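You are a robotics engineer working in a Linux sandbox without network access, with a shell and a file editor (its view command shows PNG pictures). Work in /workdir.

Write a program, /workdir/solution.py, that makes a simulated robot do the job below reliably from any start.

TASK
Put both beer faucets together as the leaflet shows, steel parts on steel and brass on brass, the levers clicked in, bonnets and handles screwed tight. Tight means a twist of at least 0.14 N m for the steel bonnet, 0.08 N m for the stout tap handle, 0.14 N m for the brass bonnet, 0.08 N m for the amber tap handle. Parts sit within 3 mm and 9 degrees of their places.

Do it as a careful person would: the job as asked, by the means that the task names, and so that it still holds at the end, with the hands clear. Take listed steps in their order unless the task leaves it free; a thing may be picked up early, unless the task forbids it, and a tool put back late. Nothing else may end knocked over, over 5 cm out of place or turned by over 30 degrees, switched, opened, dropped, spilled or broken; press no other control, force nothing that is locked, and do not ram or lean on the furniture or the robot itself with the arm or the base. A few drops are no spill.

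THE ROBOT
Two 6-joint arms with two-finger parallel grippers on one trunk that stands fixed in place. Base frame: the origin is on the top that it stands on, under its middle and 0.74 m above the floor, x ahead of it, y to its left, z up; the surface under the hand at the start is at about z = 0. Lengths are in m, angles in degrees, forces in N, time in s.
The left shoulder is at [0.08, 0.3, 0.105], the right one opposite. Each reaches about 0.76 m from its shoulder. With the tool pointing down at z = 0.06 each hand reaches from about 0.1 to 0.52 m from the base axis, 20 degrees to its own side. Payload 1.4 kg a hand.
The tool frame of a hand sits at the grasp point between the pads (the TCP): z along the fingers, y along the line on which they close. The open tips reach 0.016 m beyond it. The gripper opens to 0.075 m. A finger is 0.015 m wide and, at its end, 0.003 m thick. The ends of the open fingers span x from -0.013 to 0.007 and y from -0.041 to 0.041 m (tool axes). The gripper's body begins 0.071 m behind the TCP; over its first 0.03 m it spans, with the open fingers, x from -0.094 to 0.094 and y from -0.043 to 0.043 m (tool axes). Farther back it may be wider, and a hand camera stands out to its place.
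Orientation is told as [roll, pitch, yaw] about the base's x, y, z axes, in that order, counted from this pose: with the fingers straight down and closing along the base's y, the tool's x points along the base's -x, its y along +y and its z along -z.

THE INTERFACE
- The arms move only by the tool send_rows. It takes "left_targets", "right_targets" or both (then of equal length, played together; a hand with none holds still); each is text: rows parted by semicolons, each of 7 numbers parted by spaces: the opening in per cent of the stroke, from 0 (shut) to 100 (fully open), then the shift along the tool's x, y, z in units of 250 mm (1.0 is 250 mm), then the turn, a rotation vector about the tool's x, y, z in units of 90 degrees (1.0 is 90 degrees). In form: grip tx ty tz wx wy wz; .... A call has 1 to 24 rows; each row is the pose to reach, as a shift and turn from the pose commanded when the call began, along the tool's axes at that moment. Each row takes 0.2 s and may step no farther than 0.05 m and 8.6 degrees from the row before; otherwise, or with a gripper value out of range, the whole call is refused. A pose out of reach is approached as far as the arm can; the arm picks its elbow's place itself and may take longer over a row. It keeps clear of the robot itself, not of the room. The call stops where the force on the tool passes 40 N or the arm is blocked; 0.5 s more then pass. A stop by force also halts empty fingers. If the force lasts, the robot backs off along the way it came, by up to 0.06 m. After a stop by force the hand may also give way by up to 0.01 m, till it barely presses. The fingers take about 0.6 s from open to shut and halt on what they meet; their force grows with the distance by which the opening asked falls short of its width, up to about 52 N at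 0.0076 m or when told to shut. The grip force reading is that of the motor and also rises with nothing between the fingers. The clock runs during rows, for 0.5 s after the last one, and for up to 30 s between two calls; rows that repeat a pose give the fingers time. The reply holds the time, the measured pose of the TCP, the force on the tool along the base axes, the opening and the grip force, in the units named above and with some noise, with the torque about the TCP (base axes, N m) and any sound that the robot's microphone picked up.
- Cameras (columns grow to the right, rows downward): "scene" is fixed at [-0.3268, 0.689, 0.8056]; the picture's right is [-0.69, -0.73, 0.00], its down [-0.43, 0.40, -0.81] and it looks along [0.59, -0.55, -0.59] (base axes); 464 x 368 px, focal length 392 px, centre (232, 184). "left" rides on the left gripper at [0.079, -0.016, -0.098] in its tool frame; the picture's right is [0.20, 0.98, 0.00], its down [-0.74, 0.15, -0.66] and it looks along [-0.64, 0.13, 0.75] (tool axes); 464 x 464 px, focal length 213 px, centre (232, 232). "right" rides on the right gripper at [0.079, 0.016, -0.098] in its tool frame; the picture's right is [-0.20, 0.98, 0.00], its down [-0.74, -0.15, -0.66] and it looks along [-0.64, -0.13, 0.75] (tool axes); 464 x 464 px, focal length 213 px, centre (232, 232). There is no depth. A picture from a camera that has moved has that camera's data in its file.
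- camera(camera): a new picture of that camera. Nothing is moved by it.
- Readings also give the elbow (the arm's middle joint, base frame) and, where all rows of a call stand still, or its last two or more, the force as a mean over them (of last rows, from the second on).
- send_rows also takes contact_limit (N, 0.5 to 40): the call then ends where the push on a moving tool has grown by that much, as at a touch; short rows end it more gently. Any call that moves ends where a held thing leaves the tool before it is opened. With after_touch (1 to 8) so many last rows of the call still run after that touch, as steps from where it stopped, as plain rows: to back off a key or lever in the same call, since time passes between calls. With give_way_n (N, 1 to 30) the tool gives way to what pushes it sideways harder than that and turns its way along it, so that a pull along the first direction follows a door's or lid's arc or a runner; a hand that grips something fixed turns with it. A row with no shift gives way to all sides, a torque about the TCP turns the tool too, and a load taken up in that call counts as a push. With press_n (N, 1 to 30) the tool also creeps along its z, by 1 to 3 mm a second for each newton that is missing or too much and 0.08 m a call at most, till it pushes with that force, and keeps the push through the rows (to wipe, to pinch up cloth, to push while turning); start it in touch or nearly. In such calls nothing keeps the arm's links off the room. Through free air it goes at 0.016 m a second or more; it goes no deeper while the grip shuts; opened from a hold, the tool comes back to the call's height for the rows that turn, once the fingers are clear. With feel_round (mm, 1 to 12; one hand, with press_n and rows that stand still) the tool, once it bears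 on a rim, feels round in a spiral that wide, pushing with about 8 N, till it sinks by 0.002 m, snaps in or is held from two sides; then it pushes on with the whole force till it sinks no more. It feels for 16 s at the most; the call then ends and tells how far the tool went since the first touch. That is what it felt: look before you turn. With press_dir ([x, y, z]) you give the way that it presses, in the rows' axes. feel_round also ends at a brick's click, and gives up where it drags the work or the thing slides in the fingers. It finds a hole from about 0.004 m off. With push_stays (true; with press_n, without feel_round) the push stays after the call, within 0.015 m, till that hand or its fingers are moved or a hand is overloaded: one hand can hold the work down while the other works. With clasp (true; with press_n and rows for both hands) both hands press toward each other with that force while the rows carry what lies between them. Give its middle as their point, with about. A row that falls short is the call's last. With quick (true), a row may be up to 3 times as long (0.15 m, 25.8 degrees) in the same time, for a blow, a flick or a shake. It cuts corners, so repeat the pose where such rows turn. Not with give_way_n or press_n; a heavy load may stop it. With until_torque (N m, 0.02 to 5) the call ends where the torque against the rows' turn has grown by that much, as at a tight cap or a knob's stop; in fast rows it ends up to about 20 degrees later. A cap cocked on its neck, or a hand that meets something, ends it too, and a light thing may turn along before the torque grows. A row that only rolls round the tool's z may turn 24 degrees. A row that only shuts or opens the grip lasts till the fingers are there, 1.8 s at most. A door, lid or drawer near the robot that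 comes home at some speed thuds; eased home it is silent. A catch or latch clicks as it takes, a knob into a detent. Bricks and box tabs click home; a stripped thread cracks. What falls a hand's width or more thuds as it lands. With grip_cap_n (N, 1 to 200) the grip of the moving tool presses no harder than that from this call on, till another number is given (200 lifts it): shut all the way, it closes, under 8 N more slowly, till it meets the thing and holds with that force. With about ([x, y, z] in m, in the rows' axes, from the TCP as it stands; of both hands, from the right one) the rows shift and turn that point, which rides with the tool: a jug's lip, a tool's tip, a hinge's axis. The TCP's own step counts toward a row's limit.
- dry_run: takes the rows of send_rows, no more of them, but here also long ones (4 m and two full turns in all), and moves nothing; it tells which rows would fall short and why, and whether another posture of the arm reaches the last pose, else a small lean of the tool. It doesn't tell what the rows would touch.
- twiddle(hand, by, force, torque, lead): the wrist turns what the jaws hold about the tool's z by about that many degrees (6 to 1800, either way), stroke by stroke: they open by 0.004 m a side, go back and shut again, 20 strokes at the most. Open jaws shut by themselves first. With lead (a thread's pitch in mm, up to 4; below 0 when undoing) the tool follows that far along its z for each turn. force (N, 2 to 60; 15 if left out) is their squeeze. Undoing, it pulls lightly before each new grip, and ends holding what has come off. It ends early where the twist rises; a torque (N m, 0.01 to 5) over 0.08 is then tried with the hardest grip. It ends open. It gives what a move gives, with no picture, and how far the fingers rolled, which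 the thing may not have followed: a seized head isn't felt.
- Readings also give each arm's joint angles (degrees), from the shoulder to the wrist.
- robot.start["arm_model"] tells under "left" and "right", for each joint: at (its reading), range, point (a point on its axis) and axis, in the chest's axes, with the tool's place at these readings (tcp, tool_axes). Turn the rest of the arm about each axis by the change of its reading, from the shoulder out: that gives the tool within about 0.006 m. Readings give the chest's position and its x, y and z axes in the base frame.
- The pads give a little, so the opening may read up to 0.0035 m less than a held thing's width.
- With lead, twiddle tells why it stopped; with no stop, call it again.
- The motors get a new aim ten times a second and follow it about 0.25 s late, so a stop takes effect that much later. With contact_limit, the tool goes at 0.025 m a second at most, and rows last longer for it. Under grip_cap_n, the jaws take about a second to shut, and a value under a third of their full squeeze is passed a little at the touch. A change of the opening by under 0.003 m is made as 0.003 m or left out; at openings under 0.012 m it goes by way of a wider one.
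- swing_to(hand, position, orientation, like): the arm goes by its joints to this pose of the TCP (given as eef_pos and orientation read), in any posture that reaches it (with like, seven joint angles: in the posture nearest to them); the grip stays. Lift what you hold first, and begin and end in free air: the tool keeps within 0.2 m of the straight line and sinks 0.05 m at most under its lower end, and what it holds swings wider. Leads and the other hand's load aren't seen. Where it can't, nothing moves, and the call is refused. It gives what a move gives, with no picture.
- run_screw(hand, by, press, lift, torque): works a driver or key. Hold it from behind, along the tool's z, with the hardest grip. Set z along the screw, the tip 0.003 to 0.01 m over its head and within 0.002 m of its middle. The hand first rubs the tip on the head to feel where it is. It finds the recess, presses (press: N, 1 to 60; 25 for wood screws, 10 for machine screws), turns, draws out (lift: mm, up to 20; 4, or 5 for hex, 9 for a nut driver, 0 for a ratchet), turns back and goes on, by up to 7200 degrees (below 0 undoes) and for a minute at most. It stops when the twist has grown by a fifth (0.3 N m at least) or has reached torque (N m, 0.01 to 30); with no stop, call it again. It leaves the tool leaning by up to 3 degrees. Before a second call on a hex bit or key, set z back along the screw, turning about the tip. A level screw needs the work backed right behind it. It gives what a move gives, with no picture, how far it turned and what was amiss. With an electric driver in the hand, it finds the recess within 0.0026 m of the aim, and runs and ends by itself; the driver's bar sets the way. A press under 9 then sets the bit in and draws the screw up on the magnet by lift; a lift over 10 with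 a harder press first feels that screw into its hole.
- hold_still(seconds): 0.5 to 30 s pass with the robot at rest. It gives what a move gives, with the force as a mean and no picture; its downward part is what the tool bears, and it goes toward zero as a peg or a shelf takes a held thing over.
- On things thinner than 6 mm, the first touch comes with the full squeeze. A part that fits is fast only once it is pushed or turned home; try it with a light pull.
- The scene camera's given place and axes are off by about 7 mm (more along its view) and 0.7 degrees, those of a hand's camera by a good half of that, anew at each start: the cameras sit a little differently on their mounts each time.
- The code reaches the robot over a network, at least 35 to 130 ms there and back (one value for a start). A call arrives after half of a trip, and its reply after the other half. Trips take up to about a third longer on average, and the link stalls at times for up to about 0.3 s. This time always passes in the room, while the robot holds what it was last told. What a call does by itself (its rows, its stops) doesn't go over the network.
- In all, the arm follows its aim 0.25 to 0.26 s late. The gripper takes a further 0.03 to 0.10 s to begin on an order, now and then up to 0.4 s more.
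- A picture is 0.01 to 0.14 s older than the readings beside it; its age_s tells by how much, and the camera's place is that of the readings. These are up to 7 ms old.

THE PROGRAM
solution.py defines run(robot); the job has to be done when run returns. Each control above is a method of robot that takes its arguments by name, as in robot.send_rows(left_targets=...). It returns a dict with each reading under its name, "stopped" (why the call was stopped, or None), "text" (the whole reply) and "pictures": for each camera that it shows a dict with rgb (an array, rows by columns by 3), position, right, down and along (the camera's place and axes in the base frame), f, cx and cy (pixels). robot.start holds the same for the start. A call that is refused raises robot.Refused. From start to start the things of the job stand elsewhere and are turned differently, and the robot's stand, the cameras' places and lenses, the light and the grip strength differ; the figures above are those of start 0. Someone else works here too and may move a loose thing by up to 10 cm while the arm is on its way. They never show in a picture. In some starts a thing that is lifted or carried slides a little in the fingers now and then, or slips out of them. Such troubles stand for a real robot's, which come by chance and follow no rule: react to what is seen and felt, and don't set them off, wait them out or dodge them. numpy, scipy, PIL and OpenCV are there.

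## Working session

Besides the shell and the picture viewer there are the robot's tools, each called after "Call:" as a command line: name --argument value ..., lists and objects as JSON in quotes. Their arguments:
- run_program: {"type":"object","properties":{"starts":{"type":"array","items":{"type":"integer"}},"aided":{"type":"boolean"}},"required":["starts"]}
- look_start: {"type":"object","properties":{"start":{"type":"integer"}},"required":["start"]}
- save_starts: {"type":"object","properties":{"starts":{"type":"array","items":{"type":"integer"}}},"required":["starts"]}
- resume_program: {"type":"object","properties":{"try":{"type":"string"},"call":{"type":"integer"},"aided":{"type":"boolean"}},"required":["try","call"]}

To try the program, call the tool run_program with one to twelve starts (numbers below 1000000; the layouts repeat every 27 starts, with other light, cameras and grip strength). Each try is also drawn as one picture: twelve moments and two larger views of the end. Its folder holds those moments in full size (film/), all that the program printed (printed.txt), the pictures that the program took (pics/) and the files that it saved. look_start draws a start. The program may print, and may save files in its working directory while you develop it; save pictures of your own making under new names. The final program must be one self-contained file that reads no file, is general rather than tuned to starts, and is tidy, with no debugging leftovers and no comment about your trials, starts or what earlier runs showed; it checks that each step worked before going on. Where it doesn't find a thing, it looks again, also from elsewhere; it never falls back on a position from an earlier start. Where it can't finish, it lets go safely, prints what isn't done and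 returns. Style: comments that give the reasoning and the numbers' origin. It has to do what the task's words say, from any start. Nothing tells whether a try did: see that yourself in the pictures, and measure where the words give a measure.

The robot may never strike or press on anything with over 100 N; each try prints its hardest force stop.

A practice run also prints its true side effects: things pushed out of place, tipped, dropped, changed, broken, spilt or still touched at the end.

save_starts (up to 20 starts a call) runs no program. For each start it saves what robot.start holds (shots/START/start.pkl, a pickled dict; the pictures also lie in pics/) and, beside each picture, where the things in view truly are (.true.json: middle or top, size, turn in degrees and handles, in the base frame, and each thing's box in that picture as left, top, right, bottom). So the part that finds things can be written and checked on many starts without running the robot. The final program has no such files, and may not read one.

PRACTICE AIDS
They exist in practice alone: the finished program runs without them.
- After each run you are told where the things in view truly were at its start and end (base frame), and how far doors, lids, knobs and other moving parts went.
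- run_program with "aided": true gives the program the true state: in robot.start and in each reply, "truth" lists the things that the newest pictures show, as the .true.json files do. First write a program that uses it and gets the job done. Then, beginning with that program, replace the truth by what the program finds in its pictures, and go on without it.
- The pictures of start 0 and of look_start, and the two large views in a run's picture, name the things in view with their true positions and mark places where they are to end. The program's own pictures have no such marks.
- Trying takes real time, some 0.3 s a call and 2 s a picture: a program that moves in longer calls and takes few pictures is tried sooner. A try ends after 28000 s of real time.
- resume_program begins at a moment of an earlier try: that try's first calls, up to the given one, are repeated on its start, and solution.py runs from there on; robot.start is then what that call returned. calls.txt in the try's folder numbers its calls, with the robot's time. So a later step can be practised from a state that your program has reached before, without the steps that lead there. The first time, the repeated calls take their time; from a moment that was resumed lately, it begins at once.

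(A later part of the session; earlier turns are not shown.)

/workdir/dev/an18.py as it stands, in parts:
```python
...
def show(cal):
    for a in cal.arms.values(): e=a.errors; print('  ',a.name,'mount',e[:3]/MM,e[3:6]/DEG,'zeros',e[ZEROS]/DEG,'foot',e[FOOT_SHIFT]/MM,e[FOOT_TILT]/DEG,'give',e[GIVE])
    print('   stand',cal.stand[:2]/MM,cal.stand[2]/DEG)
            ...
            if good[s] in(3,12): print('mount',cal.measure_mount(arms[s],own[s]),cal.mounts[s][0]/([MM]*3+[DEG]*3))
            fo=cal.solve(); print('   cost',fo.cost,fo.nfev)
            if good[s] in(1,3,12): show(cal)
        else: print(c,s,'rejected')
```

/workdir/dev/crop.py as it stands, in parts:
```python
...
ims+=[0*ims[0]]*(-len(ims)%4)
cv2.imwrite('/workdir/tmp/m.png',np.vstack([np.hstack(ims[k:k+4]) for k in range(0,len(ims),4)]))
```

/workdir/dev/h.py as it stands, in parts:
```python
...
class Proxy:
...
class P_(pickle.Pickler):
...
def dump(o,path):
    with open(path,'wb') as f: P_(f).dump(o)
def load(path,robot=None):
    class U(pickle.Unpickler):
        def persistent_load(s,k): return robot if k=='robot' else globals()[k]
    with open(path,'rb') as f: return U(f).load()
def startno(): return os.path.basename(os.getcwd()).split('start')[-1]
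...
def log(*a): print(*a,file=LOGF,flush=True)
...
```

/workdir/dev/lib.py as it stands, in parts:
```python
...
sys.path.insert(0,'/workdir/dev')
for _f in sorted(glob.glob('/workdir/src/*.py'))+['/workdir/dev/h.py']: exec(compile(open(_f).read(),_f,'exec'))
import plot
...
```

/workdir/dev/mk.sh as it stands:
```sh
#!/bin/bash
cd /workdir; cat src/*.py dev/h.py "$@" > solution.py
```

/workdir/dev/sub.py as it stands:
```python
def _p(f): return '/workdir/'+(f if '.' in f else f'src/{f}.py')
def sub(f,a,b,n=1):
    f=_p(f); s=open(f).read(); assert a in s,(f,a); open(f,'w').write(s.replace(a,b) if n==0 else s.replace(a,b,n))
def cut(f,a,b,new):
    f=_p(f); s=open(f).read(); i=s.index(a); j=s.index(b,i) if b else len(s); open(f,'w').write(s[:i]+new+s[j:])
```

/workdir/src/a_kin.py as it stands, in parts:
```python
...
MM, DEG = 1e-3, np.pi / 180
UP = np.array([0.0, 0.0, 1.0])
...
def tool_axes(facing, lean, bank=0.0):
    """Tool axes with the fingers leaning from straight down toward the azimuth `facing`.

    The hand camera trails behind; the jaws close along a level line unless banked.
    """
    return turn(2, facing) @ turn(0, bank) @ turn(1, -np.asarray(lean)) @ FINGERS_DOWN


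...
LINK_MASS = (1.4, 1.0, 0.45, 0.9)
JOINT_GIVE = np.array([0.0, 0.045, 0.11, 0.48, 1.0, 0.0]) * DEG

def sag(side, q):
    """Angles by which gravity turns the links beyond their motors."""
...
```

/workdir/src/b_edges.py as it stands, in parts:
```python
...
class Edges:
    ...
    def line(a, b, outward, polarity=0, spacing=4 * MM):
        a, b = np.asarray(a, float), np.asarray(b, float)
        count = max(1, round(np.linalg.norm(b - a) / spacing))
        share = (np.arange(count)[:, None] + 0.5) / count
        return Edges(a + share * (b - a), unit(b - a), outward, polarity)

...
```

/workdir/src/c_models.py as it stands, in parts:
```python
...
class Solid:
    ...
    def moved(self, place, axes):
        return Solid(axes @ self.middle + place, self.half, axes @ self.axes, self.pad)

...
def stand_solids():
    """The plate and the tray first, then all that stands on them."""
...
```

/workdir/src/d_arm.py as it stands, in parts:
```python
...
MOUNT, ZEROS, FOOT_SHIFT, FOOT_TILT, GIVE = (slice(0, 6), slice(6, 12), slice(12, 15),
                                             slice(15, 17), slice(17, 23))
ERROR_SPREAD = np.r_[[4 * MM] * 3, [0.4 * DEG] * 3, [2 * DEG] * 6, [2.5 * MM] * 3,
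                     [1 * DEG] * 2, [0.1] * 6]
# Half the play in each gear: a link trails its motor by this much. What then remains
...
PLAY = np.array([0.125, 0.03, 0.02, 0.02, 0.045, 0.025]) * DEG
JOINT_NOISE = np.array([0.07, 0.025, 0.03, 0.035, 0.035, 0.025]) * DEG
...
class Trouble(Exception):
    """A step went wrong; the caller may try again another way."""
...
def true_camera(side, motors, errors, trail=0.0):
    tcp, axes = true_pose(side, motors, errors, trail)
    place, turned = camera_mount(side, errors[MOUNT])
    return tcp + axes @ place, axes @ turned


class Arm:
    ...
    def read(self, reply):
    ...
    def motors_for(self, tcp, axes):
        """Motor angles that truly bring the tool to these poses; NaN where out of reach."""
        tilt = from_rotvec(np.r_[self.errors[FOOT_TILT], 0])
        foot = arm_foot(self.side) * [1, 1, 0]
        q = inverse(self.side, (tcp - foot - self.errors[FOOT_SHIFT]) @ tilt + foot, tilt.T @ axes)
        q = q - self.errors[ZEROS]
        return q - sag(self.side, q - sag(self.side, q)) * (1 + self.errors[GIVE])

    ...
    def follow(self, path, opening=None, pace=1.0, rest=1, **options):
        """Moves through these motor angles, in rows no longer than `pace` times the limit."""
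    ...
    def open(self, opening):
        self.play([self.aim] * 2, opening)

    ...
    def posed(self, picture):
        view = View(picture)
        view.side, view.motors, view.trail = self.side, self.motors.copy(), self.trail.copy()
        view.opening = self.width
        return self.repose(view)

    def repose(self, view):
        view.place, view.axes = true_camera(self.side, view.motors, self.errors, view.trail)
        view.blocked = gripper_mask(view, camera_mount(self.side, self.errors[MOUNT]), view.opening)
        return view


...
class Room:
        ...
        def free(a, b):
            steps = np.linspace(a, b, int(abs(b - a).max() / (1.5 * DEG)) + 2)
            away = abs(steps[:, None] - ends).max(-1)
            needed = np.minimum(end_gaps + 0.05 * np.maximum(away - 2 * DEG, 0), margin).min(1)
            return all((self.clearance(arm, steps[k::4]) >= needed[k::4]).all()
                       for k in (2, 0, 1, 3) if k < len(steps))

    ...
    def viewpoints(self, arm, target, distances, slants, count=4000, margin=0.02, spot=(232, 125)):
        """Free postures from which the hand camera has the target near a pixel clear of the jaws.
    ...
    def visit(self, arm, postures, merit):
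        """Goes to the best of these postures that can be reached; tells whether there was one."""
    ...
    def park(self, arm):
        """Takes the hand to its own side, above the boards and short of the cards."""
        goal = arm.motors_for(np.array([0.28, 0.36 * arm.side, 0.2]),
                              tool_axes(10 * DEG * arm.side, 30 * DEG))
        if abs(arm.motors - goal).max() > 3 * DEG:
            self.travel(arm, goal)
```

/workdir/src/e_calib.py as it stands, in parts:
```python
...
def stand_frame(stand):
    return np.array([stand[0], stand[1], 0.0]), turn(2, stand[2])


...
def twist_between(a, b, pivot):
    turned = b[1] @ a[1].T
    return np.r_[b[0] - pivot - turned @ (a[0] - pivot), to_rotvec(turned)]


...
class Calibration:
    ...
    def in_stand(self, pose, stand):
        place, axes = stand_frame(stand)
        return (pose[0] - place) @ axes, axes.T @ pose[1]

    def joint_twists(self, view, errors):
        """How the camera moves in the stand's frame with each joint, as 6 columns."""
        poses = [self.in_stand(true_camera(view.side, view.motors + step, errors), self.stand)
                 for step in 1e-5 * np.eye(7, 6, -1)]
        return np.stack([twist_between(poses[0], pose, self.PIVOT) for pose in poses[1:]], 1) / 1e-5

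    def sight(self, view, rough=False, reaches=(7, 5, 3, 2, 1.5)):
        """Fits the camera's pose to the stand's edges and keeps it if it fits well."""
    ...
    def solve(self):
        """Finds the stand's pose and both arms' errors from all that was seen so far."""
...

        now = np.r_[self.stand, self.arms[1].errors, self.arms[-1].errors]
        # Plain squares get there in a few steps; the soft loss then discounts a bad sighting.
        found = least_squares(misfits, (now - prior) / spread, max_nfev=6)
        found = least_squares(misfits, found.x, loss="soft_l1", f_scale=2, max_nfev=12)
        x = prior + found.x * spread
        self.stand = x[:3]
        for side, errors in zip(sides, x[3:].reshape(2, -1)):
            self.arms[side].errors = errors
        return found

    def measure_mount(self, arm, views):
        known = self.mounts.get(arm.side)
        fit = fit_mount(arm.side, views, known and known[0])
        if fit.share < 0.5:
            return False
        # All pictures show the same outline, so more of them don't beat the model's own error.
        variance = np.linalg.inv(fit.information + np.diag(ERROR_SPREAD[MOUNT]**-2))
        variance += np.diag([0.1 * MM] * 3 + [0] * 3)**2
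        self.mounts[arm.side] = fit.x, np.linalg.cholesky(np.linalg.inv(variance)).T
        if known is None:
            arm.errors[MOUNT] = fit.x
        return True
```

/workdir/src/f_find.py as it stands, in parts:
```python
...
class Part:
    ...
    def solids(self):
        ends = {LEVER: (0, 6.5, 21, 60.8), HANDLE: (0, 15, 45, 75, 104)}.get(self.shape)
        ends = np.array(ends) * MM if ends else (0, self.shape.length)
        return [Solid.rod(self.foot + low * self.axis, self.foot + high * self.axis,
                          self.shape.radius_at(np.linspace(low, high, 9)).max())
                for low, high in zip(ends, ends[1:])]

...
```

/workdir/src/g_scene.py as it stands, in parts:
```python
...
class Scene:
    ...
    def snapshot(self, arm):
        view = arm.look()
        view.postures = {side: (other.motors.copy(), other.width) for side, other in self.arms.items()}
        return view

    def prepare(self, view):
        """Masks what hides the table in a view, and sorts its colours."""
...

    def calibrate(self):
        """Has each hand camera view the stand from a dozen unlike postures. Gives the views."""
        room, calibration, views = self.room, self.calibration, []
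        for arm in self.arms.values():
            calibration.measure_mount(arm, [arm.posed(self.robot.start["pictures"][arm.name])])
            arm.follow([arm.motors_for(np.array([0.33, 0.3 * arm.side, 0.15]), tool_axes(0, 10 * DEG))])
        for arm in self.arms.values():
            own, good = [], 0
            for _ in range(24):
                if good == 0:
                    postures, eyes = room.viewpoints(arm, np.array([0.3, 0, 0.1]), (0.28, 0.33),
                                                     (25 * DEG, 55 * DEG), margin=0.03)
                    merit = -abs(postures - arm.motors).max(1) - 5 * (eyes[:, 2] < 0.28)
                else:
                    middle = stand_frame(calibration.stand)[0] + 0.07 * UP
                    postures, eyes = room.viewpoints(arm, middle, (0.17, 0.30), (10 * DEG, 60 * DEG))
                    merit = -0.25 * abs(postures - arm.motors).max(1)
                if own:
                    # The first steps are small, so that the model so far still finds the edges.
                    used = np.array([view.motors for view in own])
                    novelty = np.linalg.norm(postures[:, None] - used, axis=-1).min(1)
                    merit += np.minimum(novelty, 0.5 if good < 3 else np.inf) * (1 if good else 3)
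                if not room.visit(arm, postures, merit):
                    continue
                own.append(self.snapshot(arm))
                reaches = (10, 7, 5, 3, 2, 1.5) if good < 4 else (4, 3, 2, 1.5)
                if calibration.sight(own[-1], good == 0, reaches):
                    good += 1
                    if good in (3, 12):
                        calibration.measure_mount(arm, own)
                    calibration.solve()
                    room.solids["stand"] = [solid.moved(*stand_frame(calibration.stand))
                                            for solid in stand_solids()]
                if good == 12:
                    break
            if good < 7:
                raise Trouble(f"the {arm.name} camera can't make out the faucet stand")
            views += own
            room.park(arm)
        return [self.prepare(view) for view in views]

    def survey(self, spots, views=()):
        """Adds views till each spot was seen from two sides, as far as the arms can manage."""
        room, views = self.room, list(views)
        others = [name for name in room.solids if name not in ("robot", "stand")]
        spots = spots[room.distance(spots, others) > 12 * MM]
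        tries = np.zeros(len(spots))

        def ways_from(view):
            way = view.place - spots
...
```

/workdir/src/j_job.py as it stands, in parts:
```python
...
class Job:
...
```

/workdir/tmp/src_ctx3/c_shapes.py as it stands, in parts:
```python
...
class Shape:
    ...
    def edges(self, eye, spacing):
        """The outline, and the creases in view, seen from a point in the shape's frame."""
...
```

```bash
cd /workdir; cat > tmp/e.py <<'E'
exec(open('dev/sub.py').read())
sub('a_kin','JOINT_GIVE = np.array([0.0, 0.045, 0.11, 0.48, 1.0, 0.0]) * DEG','JOINT_GIVE = np.array([0.0, 0.052, 0.105, 0.28, 0.88, 0.0]) * DEG')
sub('d_arm','[1 * DEG] * 2, [0.1] * 6]','[1 * DEG] * 2, [0.1, 0.2, 0.1, 0.35, 0.15, 0.1]]')
sub('d_arm','[2 * DEG] * 6, [2.5 * MM] * 3,','[2.5 * DEG] * 6, [2.5 * MM] * 3,')
sub('e_calib','''            self.arms[side].errors = errors
        return found
''','''            self.arms[side].errors = errors

    def forget(self, arm):
        self.sightings = [seen for seen in self.sightings if seen[0].side != arm.side]

    def review(self, arm, views):
        """Sights an arm's views anew with its finished model; tells whether that explains them."""
        self.forget(arm)
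        for view in views:
            self.sight(arm.repose(view), reaches=(5, 3, 2, 1.5))
        self.solve()
        misses = [np.linalg.norm(twist_between(pose, self.in_stand(
            true_camera(arm.side, view.motors, arm.errors, view.trail), self.stand), self.PIVOT)[:3])
            for view, pose, _ in self.sightings if view.side == arm.side]
        log("review", arm.name, len(views), np.array(misses) / MM)
        # Gear play and the pictures' grain leave about 0.5 mm at the faucets.
        return len(misses) > 6 and np.median(misses) < 1.5 * MM
''')
cut('g_scene','    def calibrate(self):','    def survey(self','''    def calibrate(self):
        """Measures the errors of both arms and the stand's pose. Gives the views taken for that."""
        calibration, views = self.calibration, []
        for arm in self.arms.values():
            if arm.side not in calibration.mounts:
                # The hands start low and near the cards; up and back is free.
                arm.follow([arm.motors_for(np.array([0.33, 0.3 * arm.side, 0.15]), tool_axes(0, 10 * DEG))])
                calibration.measure_mount(arm, [arm.posed(self.robot.start["pictures"][arm.name])])
        for arm in self.arms.values():
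            own = self.view_stand(arm)
            self.room.park(arm)
            if not calibration.review(arm, own):
                calibration.forget(arm)
                calibration.mounts.pop(arm.side, None)
                arm.errors[:] = 0
                raise Trouble(f"the {arm.name} camera can't make out the faucet stand")
            views += own
        self.place_stand()
        return [self.prepare(view) for view in views]

    def place_stand(self):
        self.room.solids["stand"] = [solid.moved(*stand_frame(self.calibration.stand))
                                     for solid in stand_solids()]

    def view_stand(self, arm):
        """Has a hand camera view the stand from a dozen unlike postures, learning from each."""
        room, calibration, views, good = self.room, self.calibration, [], 0
        for _ in range(24):
            if good == 0:
                postures, eyes = room.viewpoints(arm, np.array([0.3, 0, 0.1]), (0.28, 0.33),
                                                 (25 * DEG, 55 * DEG), margin=0.03)
                merit = -abs(postures - arm.motors).max(1) - 5 * (eyes[:, 2] < 0.28)
            else:
                middle = stand_frame(calibration.stand)[0] + 0.07 * UP
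                postures, eyes = room.viewpoints(arm, middle, (0.17, 0.30), (10 * DEG, 60 * DEG))
                merit = -0.25 * abs(postures - arm.motors).max(1)
            if views:
                # The first steps are small, so that the model so far still finds the edges.
                used = np.array([view.motors for view in views])
                novelty = np.linalg.norm(postures[:, None] - used, axis=-1).min(1)
                merit += np.minimum(novelty, 0.5 if good < 3 else np.inf) * (1 if good else 3)
            if not room.visit(arm, postures, merit):
                continue
            views.append(self.snapshot(arm))
            if calibration.sight(views[-1], good == 0, (10, 7, 5, 3, 2, 1.5) if good < 6 else (5, 3, 2, 1.5)):
                good += 1
                if good in (3, 12):
                    calibration.measure_mount(arm, views)
                calibration.solve()
                self.place_stand()
            if good == 12:
                break
        return views

''')
sub('dev/h.py','''    with open(path,'rb') as f: return U(f).load()''','''    with open(path,'rb') as f: o=U(f).load()
    if os.path.getmtime(path)<%d and isinstance(o,tuple) and hasattr(o[0],'scene'):
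        for a in o[0].scene.arms.values(): a.errors[GIVE]=(1+a.errors[GIVE])*np.array([1,.045/.052,.11/.105,.48/.28,1/.88,1])-1
    return o'''%__import__('time').time())
sub('dev/an18.py',"fo=cal.solve(); print('   cost',fo.cost,fo.nfev)","cal.solve()")
sub('dev/an18.py',"        else: print(c,s,'rejected')","        else: print(c,s,'rejected')\n    for s in own: print(cal.review(arms[s],own[s]))\n    show(cal)")
E
python3 tmp/e.py; time python3 dev/an18.py runs/069_start31 92 | tail -32
```

```text
48 1 [1.5 0.5 0.3] [-0.    0.06  0.34] [-45.36  93.01 239.89]
51 1 [ 0.8  0.6 -0.7] [0.13 0.08 0.24] [  8.19 198.09 200.58]
56 -1 [-11.7   9.2   9.3] [ 2.19  3.79 -5.64] [ -68.24 -159.04  329.91]
   left mount [-5.44 -0.93  6.13] [-0.01 -0.08  0.37] zeros [ 1.52  0.29 -0.45 -4.3  -1.91 -2.45] foot [-0.1   0.51  0.79] [ 0.13 -0.93] give [-0.    0.03 -0.03 -0.44  0.1   0.  ]
   right mount [-2.17  1.07 -0.27] [-0.1   0.15 -0.03] zeros [ 0.47 -0.31  0.19 -0.07  2.27 -5.14] foot [ 0.1  -0.5  -0.12] [ 0.08 -0.05] give [ 0. -0.  0. -0.  0.  0.]
   stand [282.04  -6.36] -2.442542516792157
59 -1 [-0.7  1.1  3.2] [ 0.82 -0.25 -0.11] [ -89.39 -168.78  289.88]
62 -1 [-1.5 -0.2 -0.9] [-0.11 -0.04 -0.06] [ -49.83 -105.98  264.05]
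mount True [-2.16  1.24  0.05 -0.03  0.07  0.04]
   left mount [-5.44 -0.93  6.14] [-0.01 -0.08  0.37] zeros [ 1.71  0.29 -0.45 -4.31 -1.91 -2.44] foot [-0.35 -3.12  0.81] [ 0.14 -0.93] give [ 0.    0.03 -0.03 -0.44  0.09  0.  ]
   right mount [-2.19  1.13 -0.  ] [-0.05  0.11 -0.  ] zeros [-2.07  0.2   0.12  1.31  0.74 -7.35] foot [ 0.34  3.13 -0.98] [-0.42 -1.06] give [ 0.   -0.02  0.    0.08 -0.01  0.  ]
   stand [280.82 -10.73] -2.6200007383851203
65 -1 [-0.2 -0.7 -2.1] [-0.07  0.86  0.18] [-155.65 -128.06  239.74]
69 -1 [ 1.5 -1.8 -1.4] [ 0.02  0.38 -0.39] [-143.13 -126.01  198.36]
72 -1 [ 0.5 -0.4  0.6] [ 0.08 -0.67 -0.1 ] [-188.49  -14.28  214.15]
75 -1 [ 0.1 -0.2 -1. ] [-0.28  0.57 -0.03] [  45.78 -210.87  270.83]
79 -1 [-0.1  0.1 -0.6] [-0.09 -0.25  0.17] [  34.65 -241.71  224.6 ]
82 -1 [ 0.3 -0.6  0.6] [-0.18 -0.17 -0.05] [ 51.97 -45.79 272.29]
85 -1 [ 0.1 -0.1  0.3] [ 0.05 -0.05  0.02] [-114.39 -182.35  218.41]
88 -1 [-0.5 -0.9  0.6] [-0.44  0.05 -0.08] [-198.55  -50.08  228.69]
91 -1 [ 1.1 -0.3  0.3] [ 0.21  0.19 -0.19] [-117.92  -10.05  291.95]
mount True [-2.24  1.3  -0.06 -0.02  0.12  0.05]
   left mount [-5.44 -0.93  6.14] [-0.01 -0.08  0.37] zeros [ 1.64  0.29 -0.44 -4.31 -1.91 -2.44] foot [-0.36 -4.04  0.81] [ 0.14 -0.93] give [ 0.    0.02 -0.03 -0.44  0.09 -0.  ]
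   right mount [-2.56  1.28 -0.02] [-0.03  0.35  0.02] zeros [-2.27  0.62 -0.16  1.41  0.62 -7.67] foot [ 0.35  4.05 -2.45] [-0.08 -1.37] give [-0.    0.08 -0.02  0.16 -0.16  0.  ]
   stand [281.2  -11.37] -2.546333404170086
review left 15 [1.31 1.01 0.64 1.68 1.56 3.5  1.8  2.13 1.8  0.61 1.04 1.5  1.36 1.41 0.97]
True
review right 12 [0.94 0.78 0.59 0.97 1.41 0.41 0.86 0.86 0.31 0.18 0.81 1.04]
True
   left mount [-5.47 -0.93  6.11] [-0.01 -0.07  0.36] zeros [ 1.65  0.2  -0.58 -4.16 -1.9  -2.43] foot [-0.36 -3.98  0.06] [ 0.14 -0.9 ] give [ 0.    0.22 -0.06 -0.53  0.06 -0.  ]
   right mount [-2.56  1.29 -0.03] [-0.03  0.35  0.02] zeros [-2.25  0.62 -0.16  1.4   0.62 -7.67] foot [ 0.35  3.99 -2.42] [-0.08 -1.38] give [-0.    0.08 -0.02  0.15 -0.16  0.  ]
   stand [281.13 -11.37] -2.5325544273907314
real	0m16.038s
user	0m28.355s
sys	0m0.176s
```

```bash
cd /workdir; cat > dev/x18.py <<'E'
def run(robot):
    job=Job(Proxy(robot)); r=job.scene.robot
    try: job.scene.calibrate()
    except Trouble as e: print(e)
    cal=job.scene.calibration
    for v,_,_ in cal.sightings: v.rgb=v.rgb.astype(np.uint8); v.paints=None
    dump((job,r.n,r.truth),'cal.pkl')
E
dev/mk.sh dev/r1.py dev/x18.py; df -h . | tail -1
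```

```text
/dev/vda        252G  7.9G   74G  10% /
```

Call:
run_program --starts '[31,58,33,36]'

```text
start 31: the program ran to its end; ended at 116 s after 82 calls; force stops 0; side effects: none; picture: runs/070_start31/film.png
truly, at the start (base frame, m): bearing cup middle [0.102, 0.139, 0.006], turned -9.0 degrees; brass collar middle [0.117, -0.173, 0.007], turned 15.0 degrees; steel lever middle [0.156, -0.041, 0.007], turned 130.0 degrees; steel bonnet middle [0.266, -0.294, 0.009], turned 162.0 degrees; stout tap handle middle [0.298, 0.403, 0.016], turned 149.0 degrees; brass lever middle [0.253, 0.289, 0.009], turned 139.0 degrees; brass bonnet middle [0.356, 0.17, 0.009], turned -87.0 degrees; amber tap handle middle [0.444, -0.195, 0.011], turned 55.0 degrees; drying board middle [0.355, -0.247, 0.014], turned -100.0 degrees; drying board middle [0.31, 0.313, 0.014], turned -85.0 degrees; leaflet middle [0.545, 0.351, 0.133], turned -86.0 degrees; faucet parts card middle [0.592, -0.352, 0.142], turned -93.0 degrees
truly, at the end (base frame, m): bearing cup middle [0.102, 0.139, 0.006], turned -9.0 degrees; steel collar middle [0.058, 0.047, 0.007], turned 155.0 degrees; lever seat middle [0.279, -0.246, 0.005], turned 28.0 degrees; bearing cup middle [0.201, -0.223, 0.006], turned -48.0 degrees; brass collar middle [0.117, -0.173, 0.007], turned 15.0 degrees; steel lever middle [0.156, -0.041, 0.007], turned 130.0 degrees; steel bonnet middle [0.266, -0.294, 0.009], turned 162.0 degrees; stout tap handle middle [0.298, 0.403, 0.016], turned 149.0 degrees; brass lever middle [0.253, 0.289, 0.009], turned 139.0 degrees; amber tap handle middle [0.444, -0.195, 0.011], turned 55.0 degrees; drying board middle [0.31, 0.313, 0.014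], turned -85.0 degrees; drying board middle [0.355, -0.247, 0.014], turned -100.0 degrees; leaflet middle [0.545, 0.351, 0.133], turned -86.0 degrees; faucet parts card middle [0.592, -0.352, 0.142], turned -93.0 degrees

start 58: the program ran to its end; ended at 122 s after 85 calls; force stops 0; side effects: none; picture: runs/070_start58/film.png
truly, at the start (base frame, m): bearing cup middle [0.102, 0.139, 0.006], turned -9.0 degrees; steel collar middle [0.058, 0.047, 0.007], turned 155.0 degrees; steel lever middle [0.156, -0.041, 0.007], turned 130.0 degrees; steel bonnet middle [0.266, -0.294, 0.009], turned 162.0 degrees; stout tap handle middle [0.298, 0.403, 0.016], turned 149.0 degrees; brass lever middle [0.253, 0.289, 0.009], turned 139.0 degrees; brass bonnet middle [0.356, 0.17, 0.009], turned -87.0 degrees; amber tap handle middle [0.444, -0.195, 0.011], turned 55.0 degrees; drying board middle [0.355, -0.247, 0.014], turned -100.0 degrees; drying board middle [0.31, 0.313, 0.014], turned -85.0 degrees; leaflet middle [0.545, 0.351, 0.133], turned -86.0 degrees; faucet parts card middle [0.592, -0.352, 0.142], turned -93.0 degrees
truly, at the end (base frame, m): bearing cup middle [0.102, 0.139, 0.006], turned -9.0 degrees; steel collar middle [0.058, 0.047, 0.007], turned 155.0 degrees; lever seat middle [0.279, -0.246, 0.005], turned 28.0 degrees; bearing cup middle [0.201, -0.223, 0.006], turned -48.0 degrees; brass collar middle [0.117, -0.173, 0.007], turned 15.0 degrees; steel lever middle [0.156, -0.041, 0.007], turned 130.0 degrees; steel bonnet middle [0.266, -0.294, 0.009], turned 162.0 degrees; stout tap handle middle [0.298, 0.403, 0.016], turned 149.0 degrees; brass lever middle [0.253, 0.289, 0.009], turned 139.0 degrees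; brass bonnet middle [0.356, 0.17, 0.009], turned -87.0 degrees; amber tap handle middle [0.444, -0.195, 0.011], turned 55.0 degrees; drying board middle [0.31, 0.313, 0.014], turned -85.0 degrees; drying board middle [0.355, -0.247, 0.014], turned -100.0 degrees; leaflet middle [0.545, 0.351, 0.133], turned -86.0 degrees; faucet parts card middle [0.592, -0.352, 0.142], turned -93.0 degrees

start 33: the program ran to its end; ended at 108 s after 81 calls; force stops 0; side effects: none; picture: runs/070_start33/film.png
truly, at the start (base frame, m): lever seat middle [0.458, -0.087, 0.005], turned 75.0 degrees; lever seat middle [0.282, -0.368, 0.005], turned -5.0 degrees; brass lever middle [0.333, 0.333, 0.007], turned -145.0 degrees; amber tap handle middle [0.341, -0.22, 0.012], turned -60.0 degrees; drying board middle [0.36, -0.305, 0.014], turned -90.0 degrees; faucet parts card middle [0.522, -0.361, 0.142], turned -106.0 degrees; drying board middle [0.36, 0.205, 0.014], turned -90.0 degrees; leaflet middle [0.568, 0.226, 0.133], turned -83.0 degrees
truly, at the end (base frame, m): lever seat middle [0.458, -0.087, 0.005], turned 75.0 degrees; steel collar middle [0.131, 0.065, 0.007], turned 46.0 degrees; lever seat middle [0.282, -0.368, 0.005], turned -5.0 degrees; bearing cup middle [0.256, -0.453, 0.006], turned 162.0 degrees; brass collar middle [0.161, -0.055, 0.007], turned 51.0 degrees; steel bonnet middle [0.102, -0.132, 0.009], turned -155.0 degrees; brass lever middle [0.333, 0.333, 0.007], turned -145.0 degrees; amber tap handle middle [0.341, -0.22, 0.012], turned -60.0 degrees; drying board middle [0.36, -0.305, 0.014], turned -90.0 degrees; faucet parts card middle [0.522, -0.361, 0.142], turned -106.0 degrees; drying board middle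 [0.36, 0.205, 0.014], turned -90.0 degrees; leaflet middle [0.568, 0.226, 0.133], turned -83.0 degrees

start 36: the program ran to its end; ended at 111 s after 81 calls; force stops 0; side effects: none; picture: runs/070_start36/film.png
truly, at the start (base frame, m): bearing cup middle [0.292, 0.291, 0.006], turned -149.0 degrees; lever seat middle [0.418, -0.222, 0.005], turned -13.0 degrees; bearing cup middle [0.279, -0.283, 0.006], turned 56.0 degrees; brass collar middle [0.166, -0.276, 0.007], turned 54.0 degrees; steel lever middle [0.44, -0.034, 0.007], turned -50.0 degrees; steel bonnet middle [0.129, -0.21, 0.009], turned 1.0 degrees; stout tap handle middle [0.212, 0.205, 0.011], turned -147.0 degrees; brass lever middle [0.356, 0.265, 0.007], turned 160.0 degrees; brass bonnet middle [0.148, 0.057, 0.009], turned 147.0 degrees; amber tap handle middle [0.27, -0.304, 0.011], turned 83.0 degrees; leaflet middle [0.573, 0.268, 0.133], turned -83.0 degrees; drying board middle [0.36, 0.155, 0.014], turned -90.0 degrees; drying board middle [0.293, -0.406, 0.014], turned -127.0 degrees; faucet parts card middle [0.592, -0.357, 0.142], turned -81.0 degrees
truly, at the end (base frame, m): bearing cup middle [0.292, 0.291, 0.006], turned -149.0 degrees; lever seat middle [0.418, -0.222, 0.005], turned -13.0 degrees; bearing cup middle [0.279, -0.283, 0.006], turned 56.0 degrees; brass collar middle [0.166, -0.276, 0.007], turned 54.0 degrees; steel lever middle [0.44, -0.034, 0.007], turned -50.0 degrees; steel bonnet middle [0.129, -0.21, 0.009], turned 1.0 degrees; stout tap handle middle [0.212, 0.205, 0.011], turned -147.0 degrees; brass lever middle [0.356, 0.265, 0.007], turned 160.0 degrees; brass bonnet middle [0.148, 0.057, 0.009], turned 147.0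 degrees; amber tap handle middle [0.27, -0.304, 0.011], turned 83.0 degrees; drying board middle [0.293, -0.406, 0.014], turned -127.0 degrees; drying board middle [0.36, 0.155, 0.014], turned -90.0 degrees; leaflet middle [0.573, 0.268, 0.133], turned -83.0 degrees; faucet parts card middle [0.592, -0.357, 0.142], turned -81.0 degrees
```

```bash
cd /workdir; cat runs/070_*/log.txt; cat > dev/an19.py <<'E'
import sys; exec(open('/workdir/dev/lib.py').read())
def show(cal):
    for a in cal.arms.values(): e=a.errors; print('  ',a.name,'mount',e[:3]/MM,e[3:6]/DEG,'zeros',e[ZEROS]/DEG,'foot',e[FOOT_SHIFT]/MM,e[FOOT_TILT]/DEG,'give',e[GIVE][1:5])
def res(cal):
    return np.array([np.r_[twist_between(p,cal.in_stand(true_camera(v.side,v.motors,cal.arms[v.side].errors,v.trail),cal.stand),cal.PIVOT)/([MM]*3+[DEG]*3),v.side] for v,p,_ in cal.sightings])
if __name__=='__main__':
  for R in sys.argv[1:]:
    job,n,t=load(R+'/cal.pkl'); cal=job.scene.calibration; print(R); show(cal)
    for s in(1,-1): r=res(cal); print('   rms',np.sqrt((r[r[:,6]==s,:6]**2).mean(0)),'finger mount',cal.mounts[s][0]/([MM]*3+[DEG]*3))
    cal.mounts={}; cal.solve(); show(cal)
    for s in(1,-1): r=res(cal); print('   rms',np.sqrt((r[r[:,6]==s,:6]**2).mean(0)))
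E
python3 dev/an19.py runs/070_*
```

```text
review left 12 [0.91 0.39 0.87 1.19 0.61 4.07 1.28 0.77 1.08 2.46 0.29 0.44]
review right 12 [0.67 0.84 0.99 1.27 3.78 0.94 0.33 0.7  0.61 1.05 0.24 0.63]
review left 12 [0.49 0.33 0.61 0.77 0.71 1.06 0.89 0.63 0.88 0.87 0.17 2.09]
review right 12 [0.74 0.3  1.26 1.2  0.48 1.84 0.76 1.16 0.48 1.15 0.99 2.56]
review left 12 [1.12 0.45 0.98 0.62 0.2  0.48 0.44 1.33 0.5  0.56 1.24 0.56]
review right 12 [0.97 0.63 0.58 0.87 1.83 1.36 0.4  0.66 0.27 0.85 0.58 0.6 ]
review left 12 [0.72 0.32 0.9  2.19 0.65 1.93 0.62 0.57 0.63 2.67 2.01 0.96]
review right 13 [1.19 0.59 1.5  0.24 0.41 0.3  1.8  0.4  0.45 0.22 0.87 0.61 0.29]
runs/070_start31
   left mount [-5.3  -0.81  6.05] [-0.01 -0.15  0.4 ] zeros [ 1.67  0.45 -0.99 -3.83 -1.95 -2.35] foot [-0.36 -3.5  -0.62] [ 0.25 -1.  ] give [ 0.19 -0.02 -0.84 -0.18]
   right mount [-2.69  1.13 -0.19] [-0.02  0.46  0.01] zeros [-2.29  0.36 -0.23  1.48  0.53 -7.67] foot [ 0.35  3.52 -2.56] [-0.17 -1.23] give [ 0.53 -0.03 -0.02 -0.02]
   rms [0.67 0.87 1.13 0.26 0.18 0.12] finger mount [-5.14 -0.81  6.13 -0.01 -0.28  0.4 ]
   rms [0.72 0.3  1.08 0.15 0.27 0.16] finger mount [-2.24  1.21 -0.06 -0.03  0.13  0.02]
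   left mount [-5.48 -1.4   6.57] [ 0.   -0.12  0.1 ] zeros [ 1.64  0.47 -1.   -3.88 -1.93 -2.66] foot [-0.35 -2.63 -0.05] [ 0.25 -0.95] give [ 0.15 -0.01 -0.75 -0.15]
   right mount [-2.71  0.6   1.43] [-0.06  0.53 -0.13] zeros [-2.22  0.45 -0.32  1.35  0.53 -7.5 ] foot [ 0.35  2.64 -1.16] [-0.21 -1.16] give [0.23 0.   0.25 0.05]
   rms [0.64 0.86 1.08 0.26 0.17 0.11]
   rms [0.7  0.29 0.91 0.14 0.26 0.17]
runs/070_start33
   left mount [-0.73  0.11  0.17] [ 0.25  0.33 -0.4 ] zeros [ 1.69 -0.36 -0.13 -2.14  0.26  0.2 ] foot [-0.39  0.89 -0.5 ] [ 0.05 -0.55] give [-0.07 -0.   -0.18  0.02]
   right mount [-3.88  2.54  2.56] [-0.06  0.09  0.19] zeros [-2.55 -0.62 -0.62  2.69 -2.21  2.34] foot [ 0.38 -0.85 -4.49] [ 0.11 -0.28] give [ 0.93 -0.   -0.75  0.06]
   rms [0.77 0.45 0.23 0.08 0.07 0.14] finger mount [-0.29  0.63  0.34  0.37  0.04 -0.2 ]
   rms [0.41 0.67 0.95 0.14 0.21 0.17] finger mount [-3.32  2.02  2.7  -0.18 -0.23 -0.03]
   left mount [-0.62  0.85  1.07] [ 0.24  0.36 -0.03] zeros [ 1.67 -0.33 -0.09 -2.26  0.26  0.58] foot [-0.38  1.67  0.59] [ 0.06 -0.53] give [-0.16  0.01 -0.    0.07]
   right mount [-3.95  2.09  3.84] [-0.06  0.15  0.  ] zeros [-2.51 -0.51 -0.64  2.58 -2.21  2.52] foot [ 0.38 -1.63 -3.14] [ 0.11 -0.24] give [ 0.66 -0.   -0.55  0.12]
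   rms [0.78 0.44 0.19 0.07 0.09 0.14]
   rms [0.42 0.62 0.96 0.15 0.24 0.17]
runs/070_start36
   left mount [-5.03  0.02 -1.74] [-0.19  0.2  -0.32] zeros [-1.52  0.4  -1.22  2.87 -2.11 -1.99] foot [ 0.17  1.47 -5.22] [ 0.22 -0.92] give [ 0.11 -0.   -0.09 -0.27]
   right mount [ 0.06 -1.18  0.33] [0.04 0.21 0.27] zeros [ 0.48 -0.15 -0.43 -0.3  -1.07  0.54] foot [-0.17 -1.41 -1.1 ] [-0.09 -0.65] give [ 0.65  0.02 -0.17 -0.17]
   rms [0.55 0.37 0.43 0.13 0.08 0.09] finger mount [-4.56  0.82 -1.8  -0.02 -0.   -0.04]
   rms [0.48 0.41 0.64 0.06 0.1  0.12] finger mount [ 0.23 -1.3   0.4   0.01  0.06  0.21]
   left mount [-5.07  0.58 -0.02] [-0.22  0.26  0.04] zeros [-1.49  0.55 -1.09  2.59 -2.1  -1.7 ] foot [ 0.16  2.25 -3.06] [ 0.12 -0.89] give [-0.04  0.02  0.28 -0.09]
   right mount [ 0.23 -1.82  1.45] [0.04 0.22 0.06] zeros [ 0.46 -0.03 -0.59 -0.27 -1.08  0.78] foot [-0.16 -2.18 -0.36] [-0.11 -0.64] give [ 0.45  0.03 -0.09 -0.06]
   rms [0.4  0.39 0.41 0.1  0.11 0.08]
   rms [0.49 0.39 0.57 0.07 0.11 0.12]
runs/070_start58
   left mount [0.35 0.68 2.51] [0.08 0.08 0.1 ] zeros [ 1.75  0.14 -0.94 -3.86 -1.84 -2.28] foot [-0.36 -3.24  0.09] [ 0.26 -0.75] give [ 0.86 -0.01 -1.14 -0.07]
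   right mount [ 3.05  2.77 -8.53] [ 0.12 -0.1  -0.52] zeros [-2.21  0.39 -0.15  1.32  0.54 -7.72] foot [ 0.35  3.25 -1.53] [-0.24 -1.1 ] give [-0.04  0.01  0.11 -0.15]
   rms [0.51 0.81 1.02 0.27 0.14 0.11] finger mount [ 0.64  0.69  2.64  0.08 -0.06  0.1 ]
   rms [0.73 0.34 0.25 0.09 0.13 0.16] finger mount [ 3.1   2.53 -8.62  0.07 -0.13 -0.62]
   left mount [0.04 0.58 2.48] [0.1  0.13 0.04] zeros [ 1.73  0.12 -0.99 -3.81 -1.83 -2.36] foot [-0.36 -3.07 -0.14] [ 0.25 -0.72] give [ 0.89 -0.01 -1.15 -0.07]
   right mount [ 2.96  3.51 -8.03] [ 0.12 -0.09 -0.17] zeros [-2.18  0.41 -0.16  1.27  0.54 -8.06] foot [ 0.35  3.08 -1.02] [-0.25 -1.07] give [-0.12  0.03  0.21 -0.12]
   rms [0.53 0.84 1.02 0.26 0.15 0.1 ]
   rms [0.72 0.38 0.25 0.08 0.12 0.15]
```

```bash
cd /workdir; cat > dev/an20.py <<'E'
import sys; exec(open('/workdir/dev/lib.py').read())
def fit(cal,side,extra):
    S=[s for s in cal.sightings if s[0].side==side]; arm=cal.arms[side]
    W=[]
    for v,_,info in S:
        noise=cal.joint_twists(v,arm.errors)*JOINT_NOISE; W.append(np.linalg.cholesky(np.linalg.inv(np.linalg.inv(info+np.eye(6))+noise@noise.T)).T)
    M=np.array([s[0].motors for s in S]); T=np.array([s[0].trail for s in S]); n=len(ERROR_SPREAD)
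    def tw(x):
        e=x[:n]*ERROR_SPREAD; y=x[n:]; t=T.copy()
        if 'play' in extra: t=t+T/PLAY*y[:6]*0.15*DEG; y=y[6:]
        if 'gear' in extra: t=t+(M-M.mean(0))*y[:6]*0.005; y=y[6:]
        if 'sign' in extra: t=t+np.tanh(sag(side,M)/np.maximum(JOINT_GIVE,1e-9)/0.05)*y[:6]*0.15*DEG; y=y[6:]
        cams=true_camera(side,M,e,t)
        return e,np.array([twist_between(s[1],cal.in_stand(c,cal.stand),cal.PIVOT) for s,c in zip(S,zip(*cams))])
    def f(x):
        e,t=tw(x); m,w=cal.mounts[side]
        return np.r_[x,w@(e[MOUNT]-m),np.concatenate([a@b for a,b in zip(W,t)])]
    r=least_squares(f,np.r_[arm.errors/ERROR_SPREAD,np.zeros(6*len(extra))]); e,t=tw(r.x)
    print(arm.name,extra,'cost %.0f'%(2*r.cost),np.sqrt((t**2).mean(0))/([MM]*3+[DEG]*3),'give',e[GIVE][1:5],'x',r.x[n:].round(1))
for R in sys.argv[1:]:
    job,n,t=load(R+'/cal.pkl'); cal=job.scene.calibration; print(R)
    for s in(1,-1):
        for ex in([],['play'],['gear'],['sign']): fit(cal,s,ex)
E
python3 dev/an20.py runs/070_*
```

```text
runs/070_start31
left [] cost 297 [0.61 0.85 0.95 0.23 0.19 0.11] give [ 0.47 -0.03 -1.08 -0.19] x []
left ['play'] cost 271 [0.48 0.82 0.83 0.22 0.18 0.11] give [ 0.41 -0.04 -1.05 -0.12] x [-0.5 -0.1 -0.1  0.2 -0.4 -0. ]
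left ['gear'] cost 259 [0.65 0.68 0.85 0.21 0.2  0.11] give [-0.17  0.   -0.59 -0.01] x [-0.6  1.4  0.2  0.6 -0.   0.1]
left ['sign'] cost 209 [0.61 0.68 0.53 0.13 0.25 0.12] give [ 0.23 -0.01 -0.64 -0.11] x [-0.   2.3 -0.   0.5 -0.1  0. ]
right [] cost 291 [0.75 0.36 0.88 0.16 0.27 0.16] give [ 0.65 -0.07 -0.11  0.06] x []
right ['play'] cost 248 [0.71 0.39 0.69 0.13 0.27 0.16] give [ 0.69 -0.08 -0.28  0.09] x [-0.5  0.   0.3  0.1 -0.7 -0.2]
right ['gear'] cost 208 [0.59 0.4  0.72 0.14 0.24 0.14] give [-0.06  0.01  0.87  0.07] x [ 0.1  0.7 -1.1  0.2 -0.2 -0.1]
right ['sign'] cost 219 [0.58 0.38 0.73 0.14 0.25 0.14] give [ 0.35 -0.09 -0.48  0.02] x [0.  1.3 0.  1.9 0.4 0. ]
runs/070_start33
left [] cost 94 [0.75 0.47 0.25 0.08 0.07 0.14] give [-0.11 -0.   -0.21  0.02] x []
left ['play'] cost 88 [0.72 0.45 0.24 0.08 0.07 0.14] give [-0.19 -0.01 -0.19  0.04] x [ 0.4 -0.3 -0.   0.   0.  -0.2]
left ['gear'] cost 87 [0.73 0.43 0.21 0.07 0.09 0.13] give [ 0.02  0.01 -0.01  0.03] x [ 0.1 -0.7 -0.5 -0.   0.1  0.1]
left ['sign'] cost 92 [0.74 0.45 0.25 0.08 0.08 0.14] give [-0.07 -0.   -0.18 -0.05] x [-0.  -0.  -0.  -0.   0.3  0. ]
right [] cost 334 [0.42 0.66 0.86 0.15 0.23 0.18] give [ 0.85 -0.03 -0.95 -0.05] x []
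right ['play'] cost 291 [0.49 0.62 0.75 0.16 0.23 0.18] give [ 0.71 -0.06 -0.73 -0.05] x [-0.  -0.5 -0.1  0.5 -0.3  0.1]
right ['gear'] cost 245 [0.45 0.6  0.67 0.12 0.21 0.15] give [-0.03  0.   -0.46 -0.12] x [ 0.3  2.1 -0.2 -0.3 -0.8 -0.4]
right ['sign'] cost 215 [0.45 0.61 0.38 0.09 0.19 0.18] give [ 0.02 -0.04 -0.77 -0.21] x [-0.   2.2 -0.   1.4  0.9  0. ]
runs/070_start36
left [] cost 107 [0.53 0.36 0.43 0.13 0.08 0.09] give [ 0.14  0.   -0.04 -0.25] x []
left ['play'] cost 78 [0.53 0.33 0.28 0.11 0.08 0.08] give [ 0.05 -0.    0.13 -0.22] x [ 0.1 -0.3 -0.3  0.2 -0.1 -0.2]
left ['gear'] cost 100 [0.49 0.4  0.4  0.12 0.08 0.1 ] give [ 0.03  0.01 -0.09 -0.03] x [0.  0.  0.  0.1 0.8 0. ]
left ['sign'] cost 105 [0.5  0.38 0.43 0.13 0.08 0.09] give [ 0.1   0.01 -0.07 -0.17] x [ 0.   0.  -0.   0.1 -0.3  0. ]
right [] cost 115 [0.5  0.39 0.61 0.07 0.1  0.12] give [ 0.55  0.04 -0.29 -0.22] x []
right ['play'] cost 109 [0.46 0.36 0.6  0.08 0.09 0.12] give [ 0.57  0.04 -0.36 -0.19] x [-0.1 -0.1 -0.1 -0.1 -0.3 -0.1]
right ['gear'] cost 86 [0.47 0.36 0.47 0.05 0.09 0.12] give [-0.01  0.04 -0.1   0.02] x [ 0.   0.9 -0.7 -1.   0.2  0. ]
right ['sign'] cost 89 [0.44 0.34 0.59 0.08 0.12 0.12] give [ 0.25  0.05 -0.34 -0.04] x [-0.   0.6 -0.   0.9 -0.5  0. ]
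runs/070_start58
left [] cost 323 [0.49 0.75 0.95 0.25 0.15 0.11] give [ 1.02 -0.01 -1.22 -0.12] x []
left ['play'] cost 227 [0.58 0.59 0.58 0.2  0.14 0.08] give [ 0.74  0.   -0.83 -0.01] x [-0.4 -0.7 -1.1  0.9 -0.2  0.3]
left ['gear'] cost 233 [0.52 0.59 0.76 0.18 0.18 0.1 ] give [-0.04  0.01 -1.31 -0.04] x [ 0.1  2.7  0.2 -1.  -0.7 -0.3]
left ['sign'] cost 176 [0.6  0.54 0.37 0.13 0.19 0.13] give [ 0.34  0.01 -0.48 -0.13] x [-0.   2.7 -0.   0.1  0.3  0. ]
right [] cost 118 [0.72 0.34 0.26 0.09 0.13 0.15] give [-0.09  0.02  0.12 -0.17] x []
right ['play'] cost 108 [0.71 0.34 0.19 0.09 0.12 0.15] give [ 0.03 -0.    0.08 -0.15] x [-0.1 -0.3 -0.1  0.   0.1 -0.2]
right ['gear'] cost 103 [0.68 0.35 0.24 0.08 0.1  0.15] give [ 0.05  0.01  0.28 -0.03] x [ 0.1 -0.6 -0.4  0.1  0.3 -0.1]
right ['sign'] cost 108 [0.7  0.32 0.27 0.08 0.12 0.15] give [-0.11  0.01 -0.17 -0.2 ] x [-0.   0.3 -0.   0.8  0.2  0. ]
```

```bash
cd /workdir; cat > dev/an21.py <<'E'
import sys; exec(open('/workdir/dev/lib.py').read())
# residual along each joint vs its gravity torque
rows=[]
for R in sys.argv[1:]:
    job,n,t=load(R+'/cal.pkl'); cal=job.scene.calibration
    for side in(1,-1):
        S=[s for s in cal.sightings if s[0].side==side]; arm=cal.arms[side]
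        M=np.array([s[0].motors for s in S]); T=np.array([s[0].trail for s in S]); n=len(ERROR_SPREAD); tq=sag(side,M)/np.maximum(JOINT_GIVE,1e-9)
        W=[np.linalg.cholesky(np.linalg.inv(np.linalg.inv(info+np.eye(6))+np.diag([0.3*MM]*3+[0.03*DEG]*3)**2)).T for _,_,info in S]
        sp=ERROR_SPREAD.copy(); sp[GIVE]=0.05; JN=np.array([.08,.2,.05,.15,.1,.05])*DEG
        def f(x):
            e=x[:n]*sp; t=T+x[n:].reshape(-1,6)*JN; cams=true_camera(side,M,e,t); m,w=cal.mounts[side]
            return np.r_[x,w@(e[MOUNT]-m),np.concatenate([a@twist_between(s[1],cal.in_stand(c,cal.stand),cal.PIVOT) for a,s,c in zip(W,S,zip(*cams))])]
        r=least_squares(f,np.r_[arm.errors/ERROR_SPREAD,np.zeros(6*len(S))],max_nfev=6); d=r.x[n:].reshape(-1,6)*JN/DEG
        rows.append((tq,d,M))
import matplotlib
E
cat >> dev/an21.py <<'E'
E
sed -i 's/^import matplotlib//' dev/an21.py; cat >> dev/an21.py <<'E'
ims=[]
for j in(1,2,3,4):
    im=np.full((300,500,3),255,np.uint8); X=np.concatenate([r[0][:,j] for r in rows]); lo,hi=X.min(),X.max(); px=lambda x:int(20+460*(x-lo)/(hi-lo))
    cv2.line(im,(px(0),0),(px(0),300),(0,0,0)); cv2.line(im,(0,150),(500,150),(0,0,0)); cv2.putText(im,f'J{j+1} {lo:.2f}..{hi:.2f} +-0.75deg',(5,15),0,.5,(0,0,0))
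    for k,(tq,d,M) in enumerate(rows):
        col=[(255,0,0),(0,0,255),(0,160,0),(0,200,255),(255,0,255),(200,200,0),(0,0,0),(128,128,128)][k%8]
        for x,y in zip(tq[:,j],d[:,j]): cv2.circle(im,(px(x),int(150-200*y)),3,col,-1)
    ims.append(im)
cv2.imwrite('tmp/m.png',np.vstack([np.hstack(ims[:2]),np.hstack(ims[2:])]))
E
time python3 dev/an21.py runs/070_*
```

```text
real	0m4.077s
user	0m7.085s
sys	0m0.095s
```

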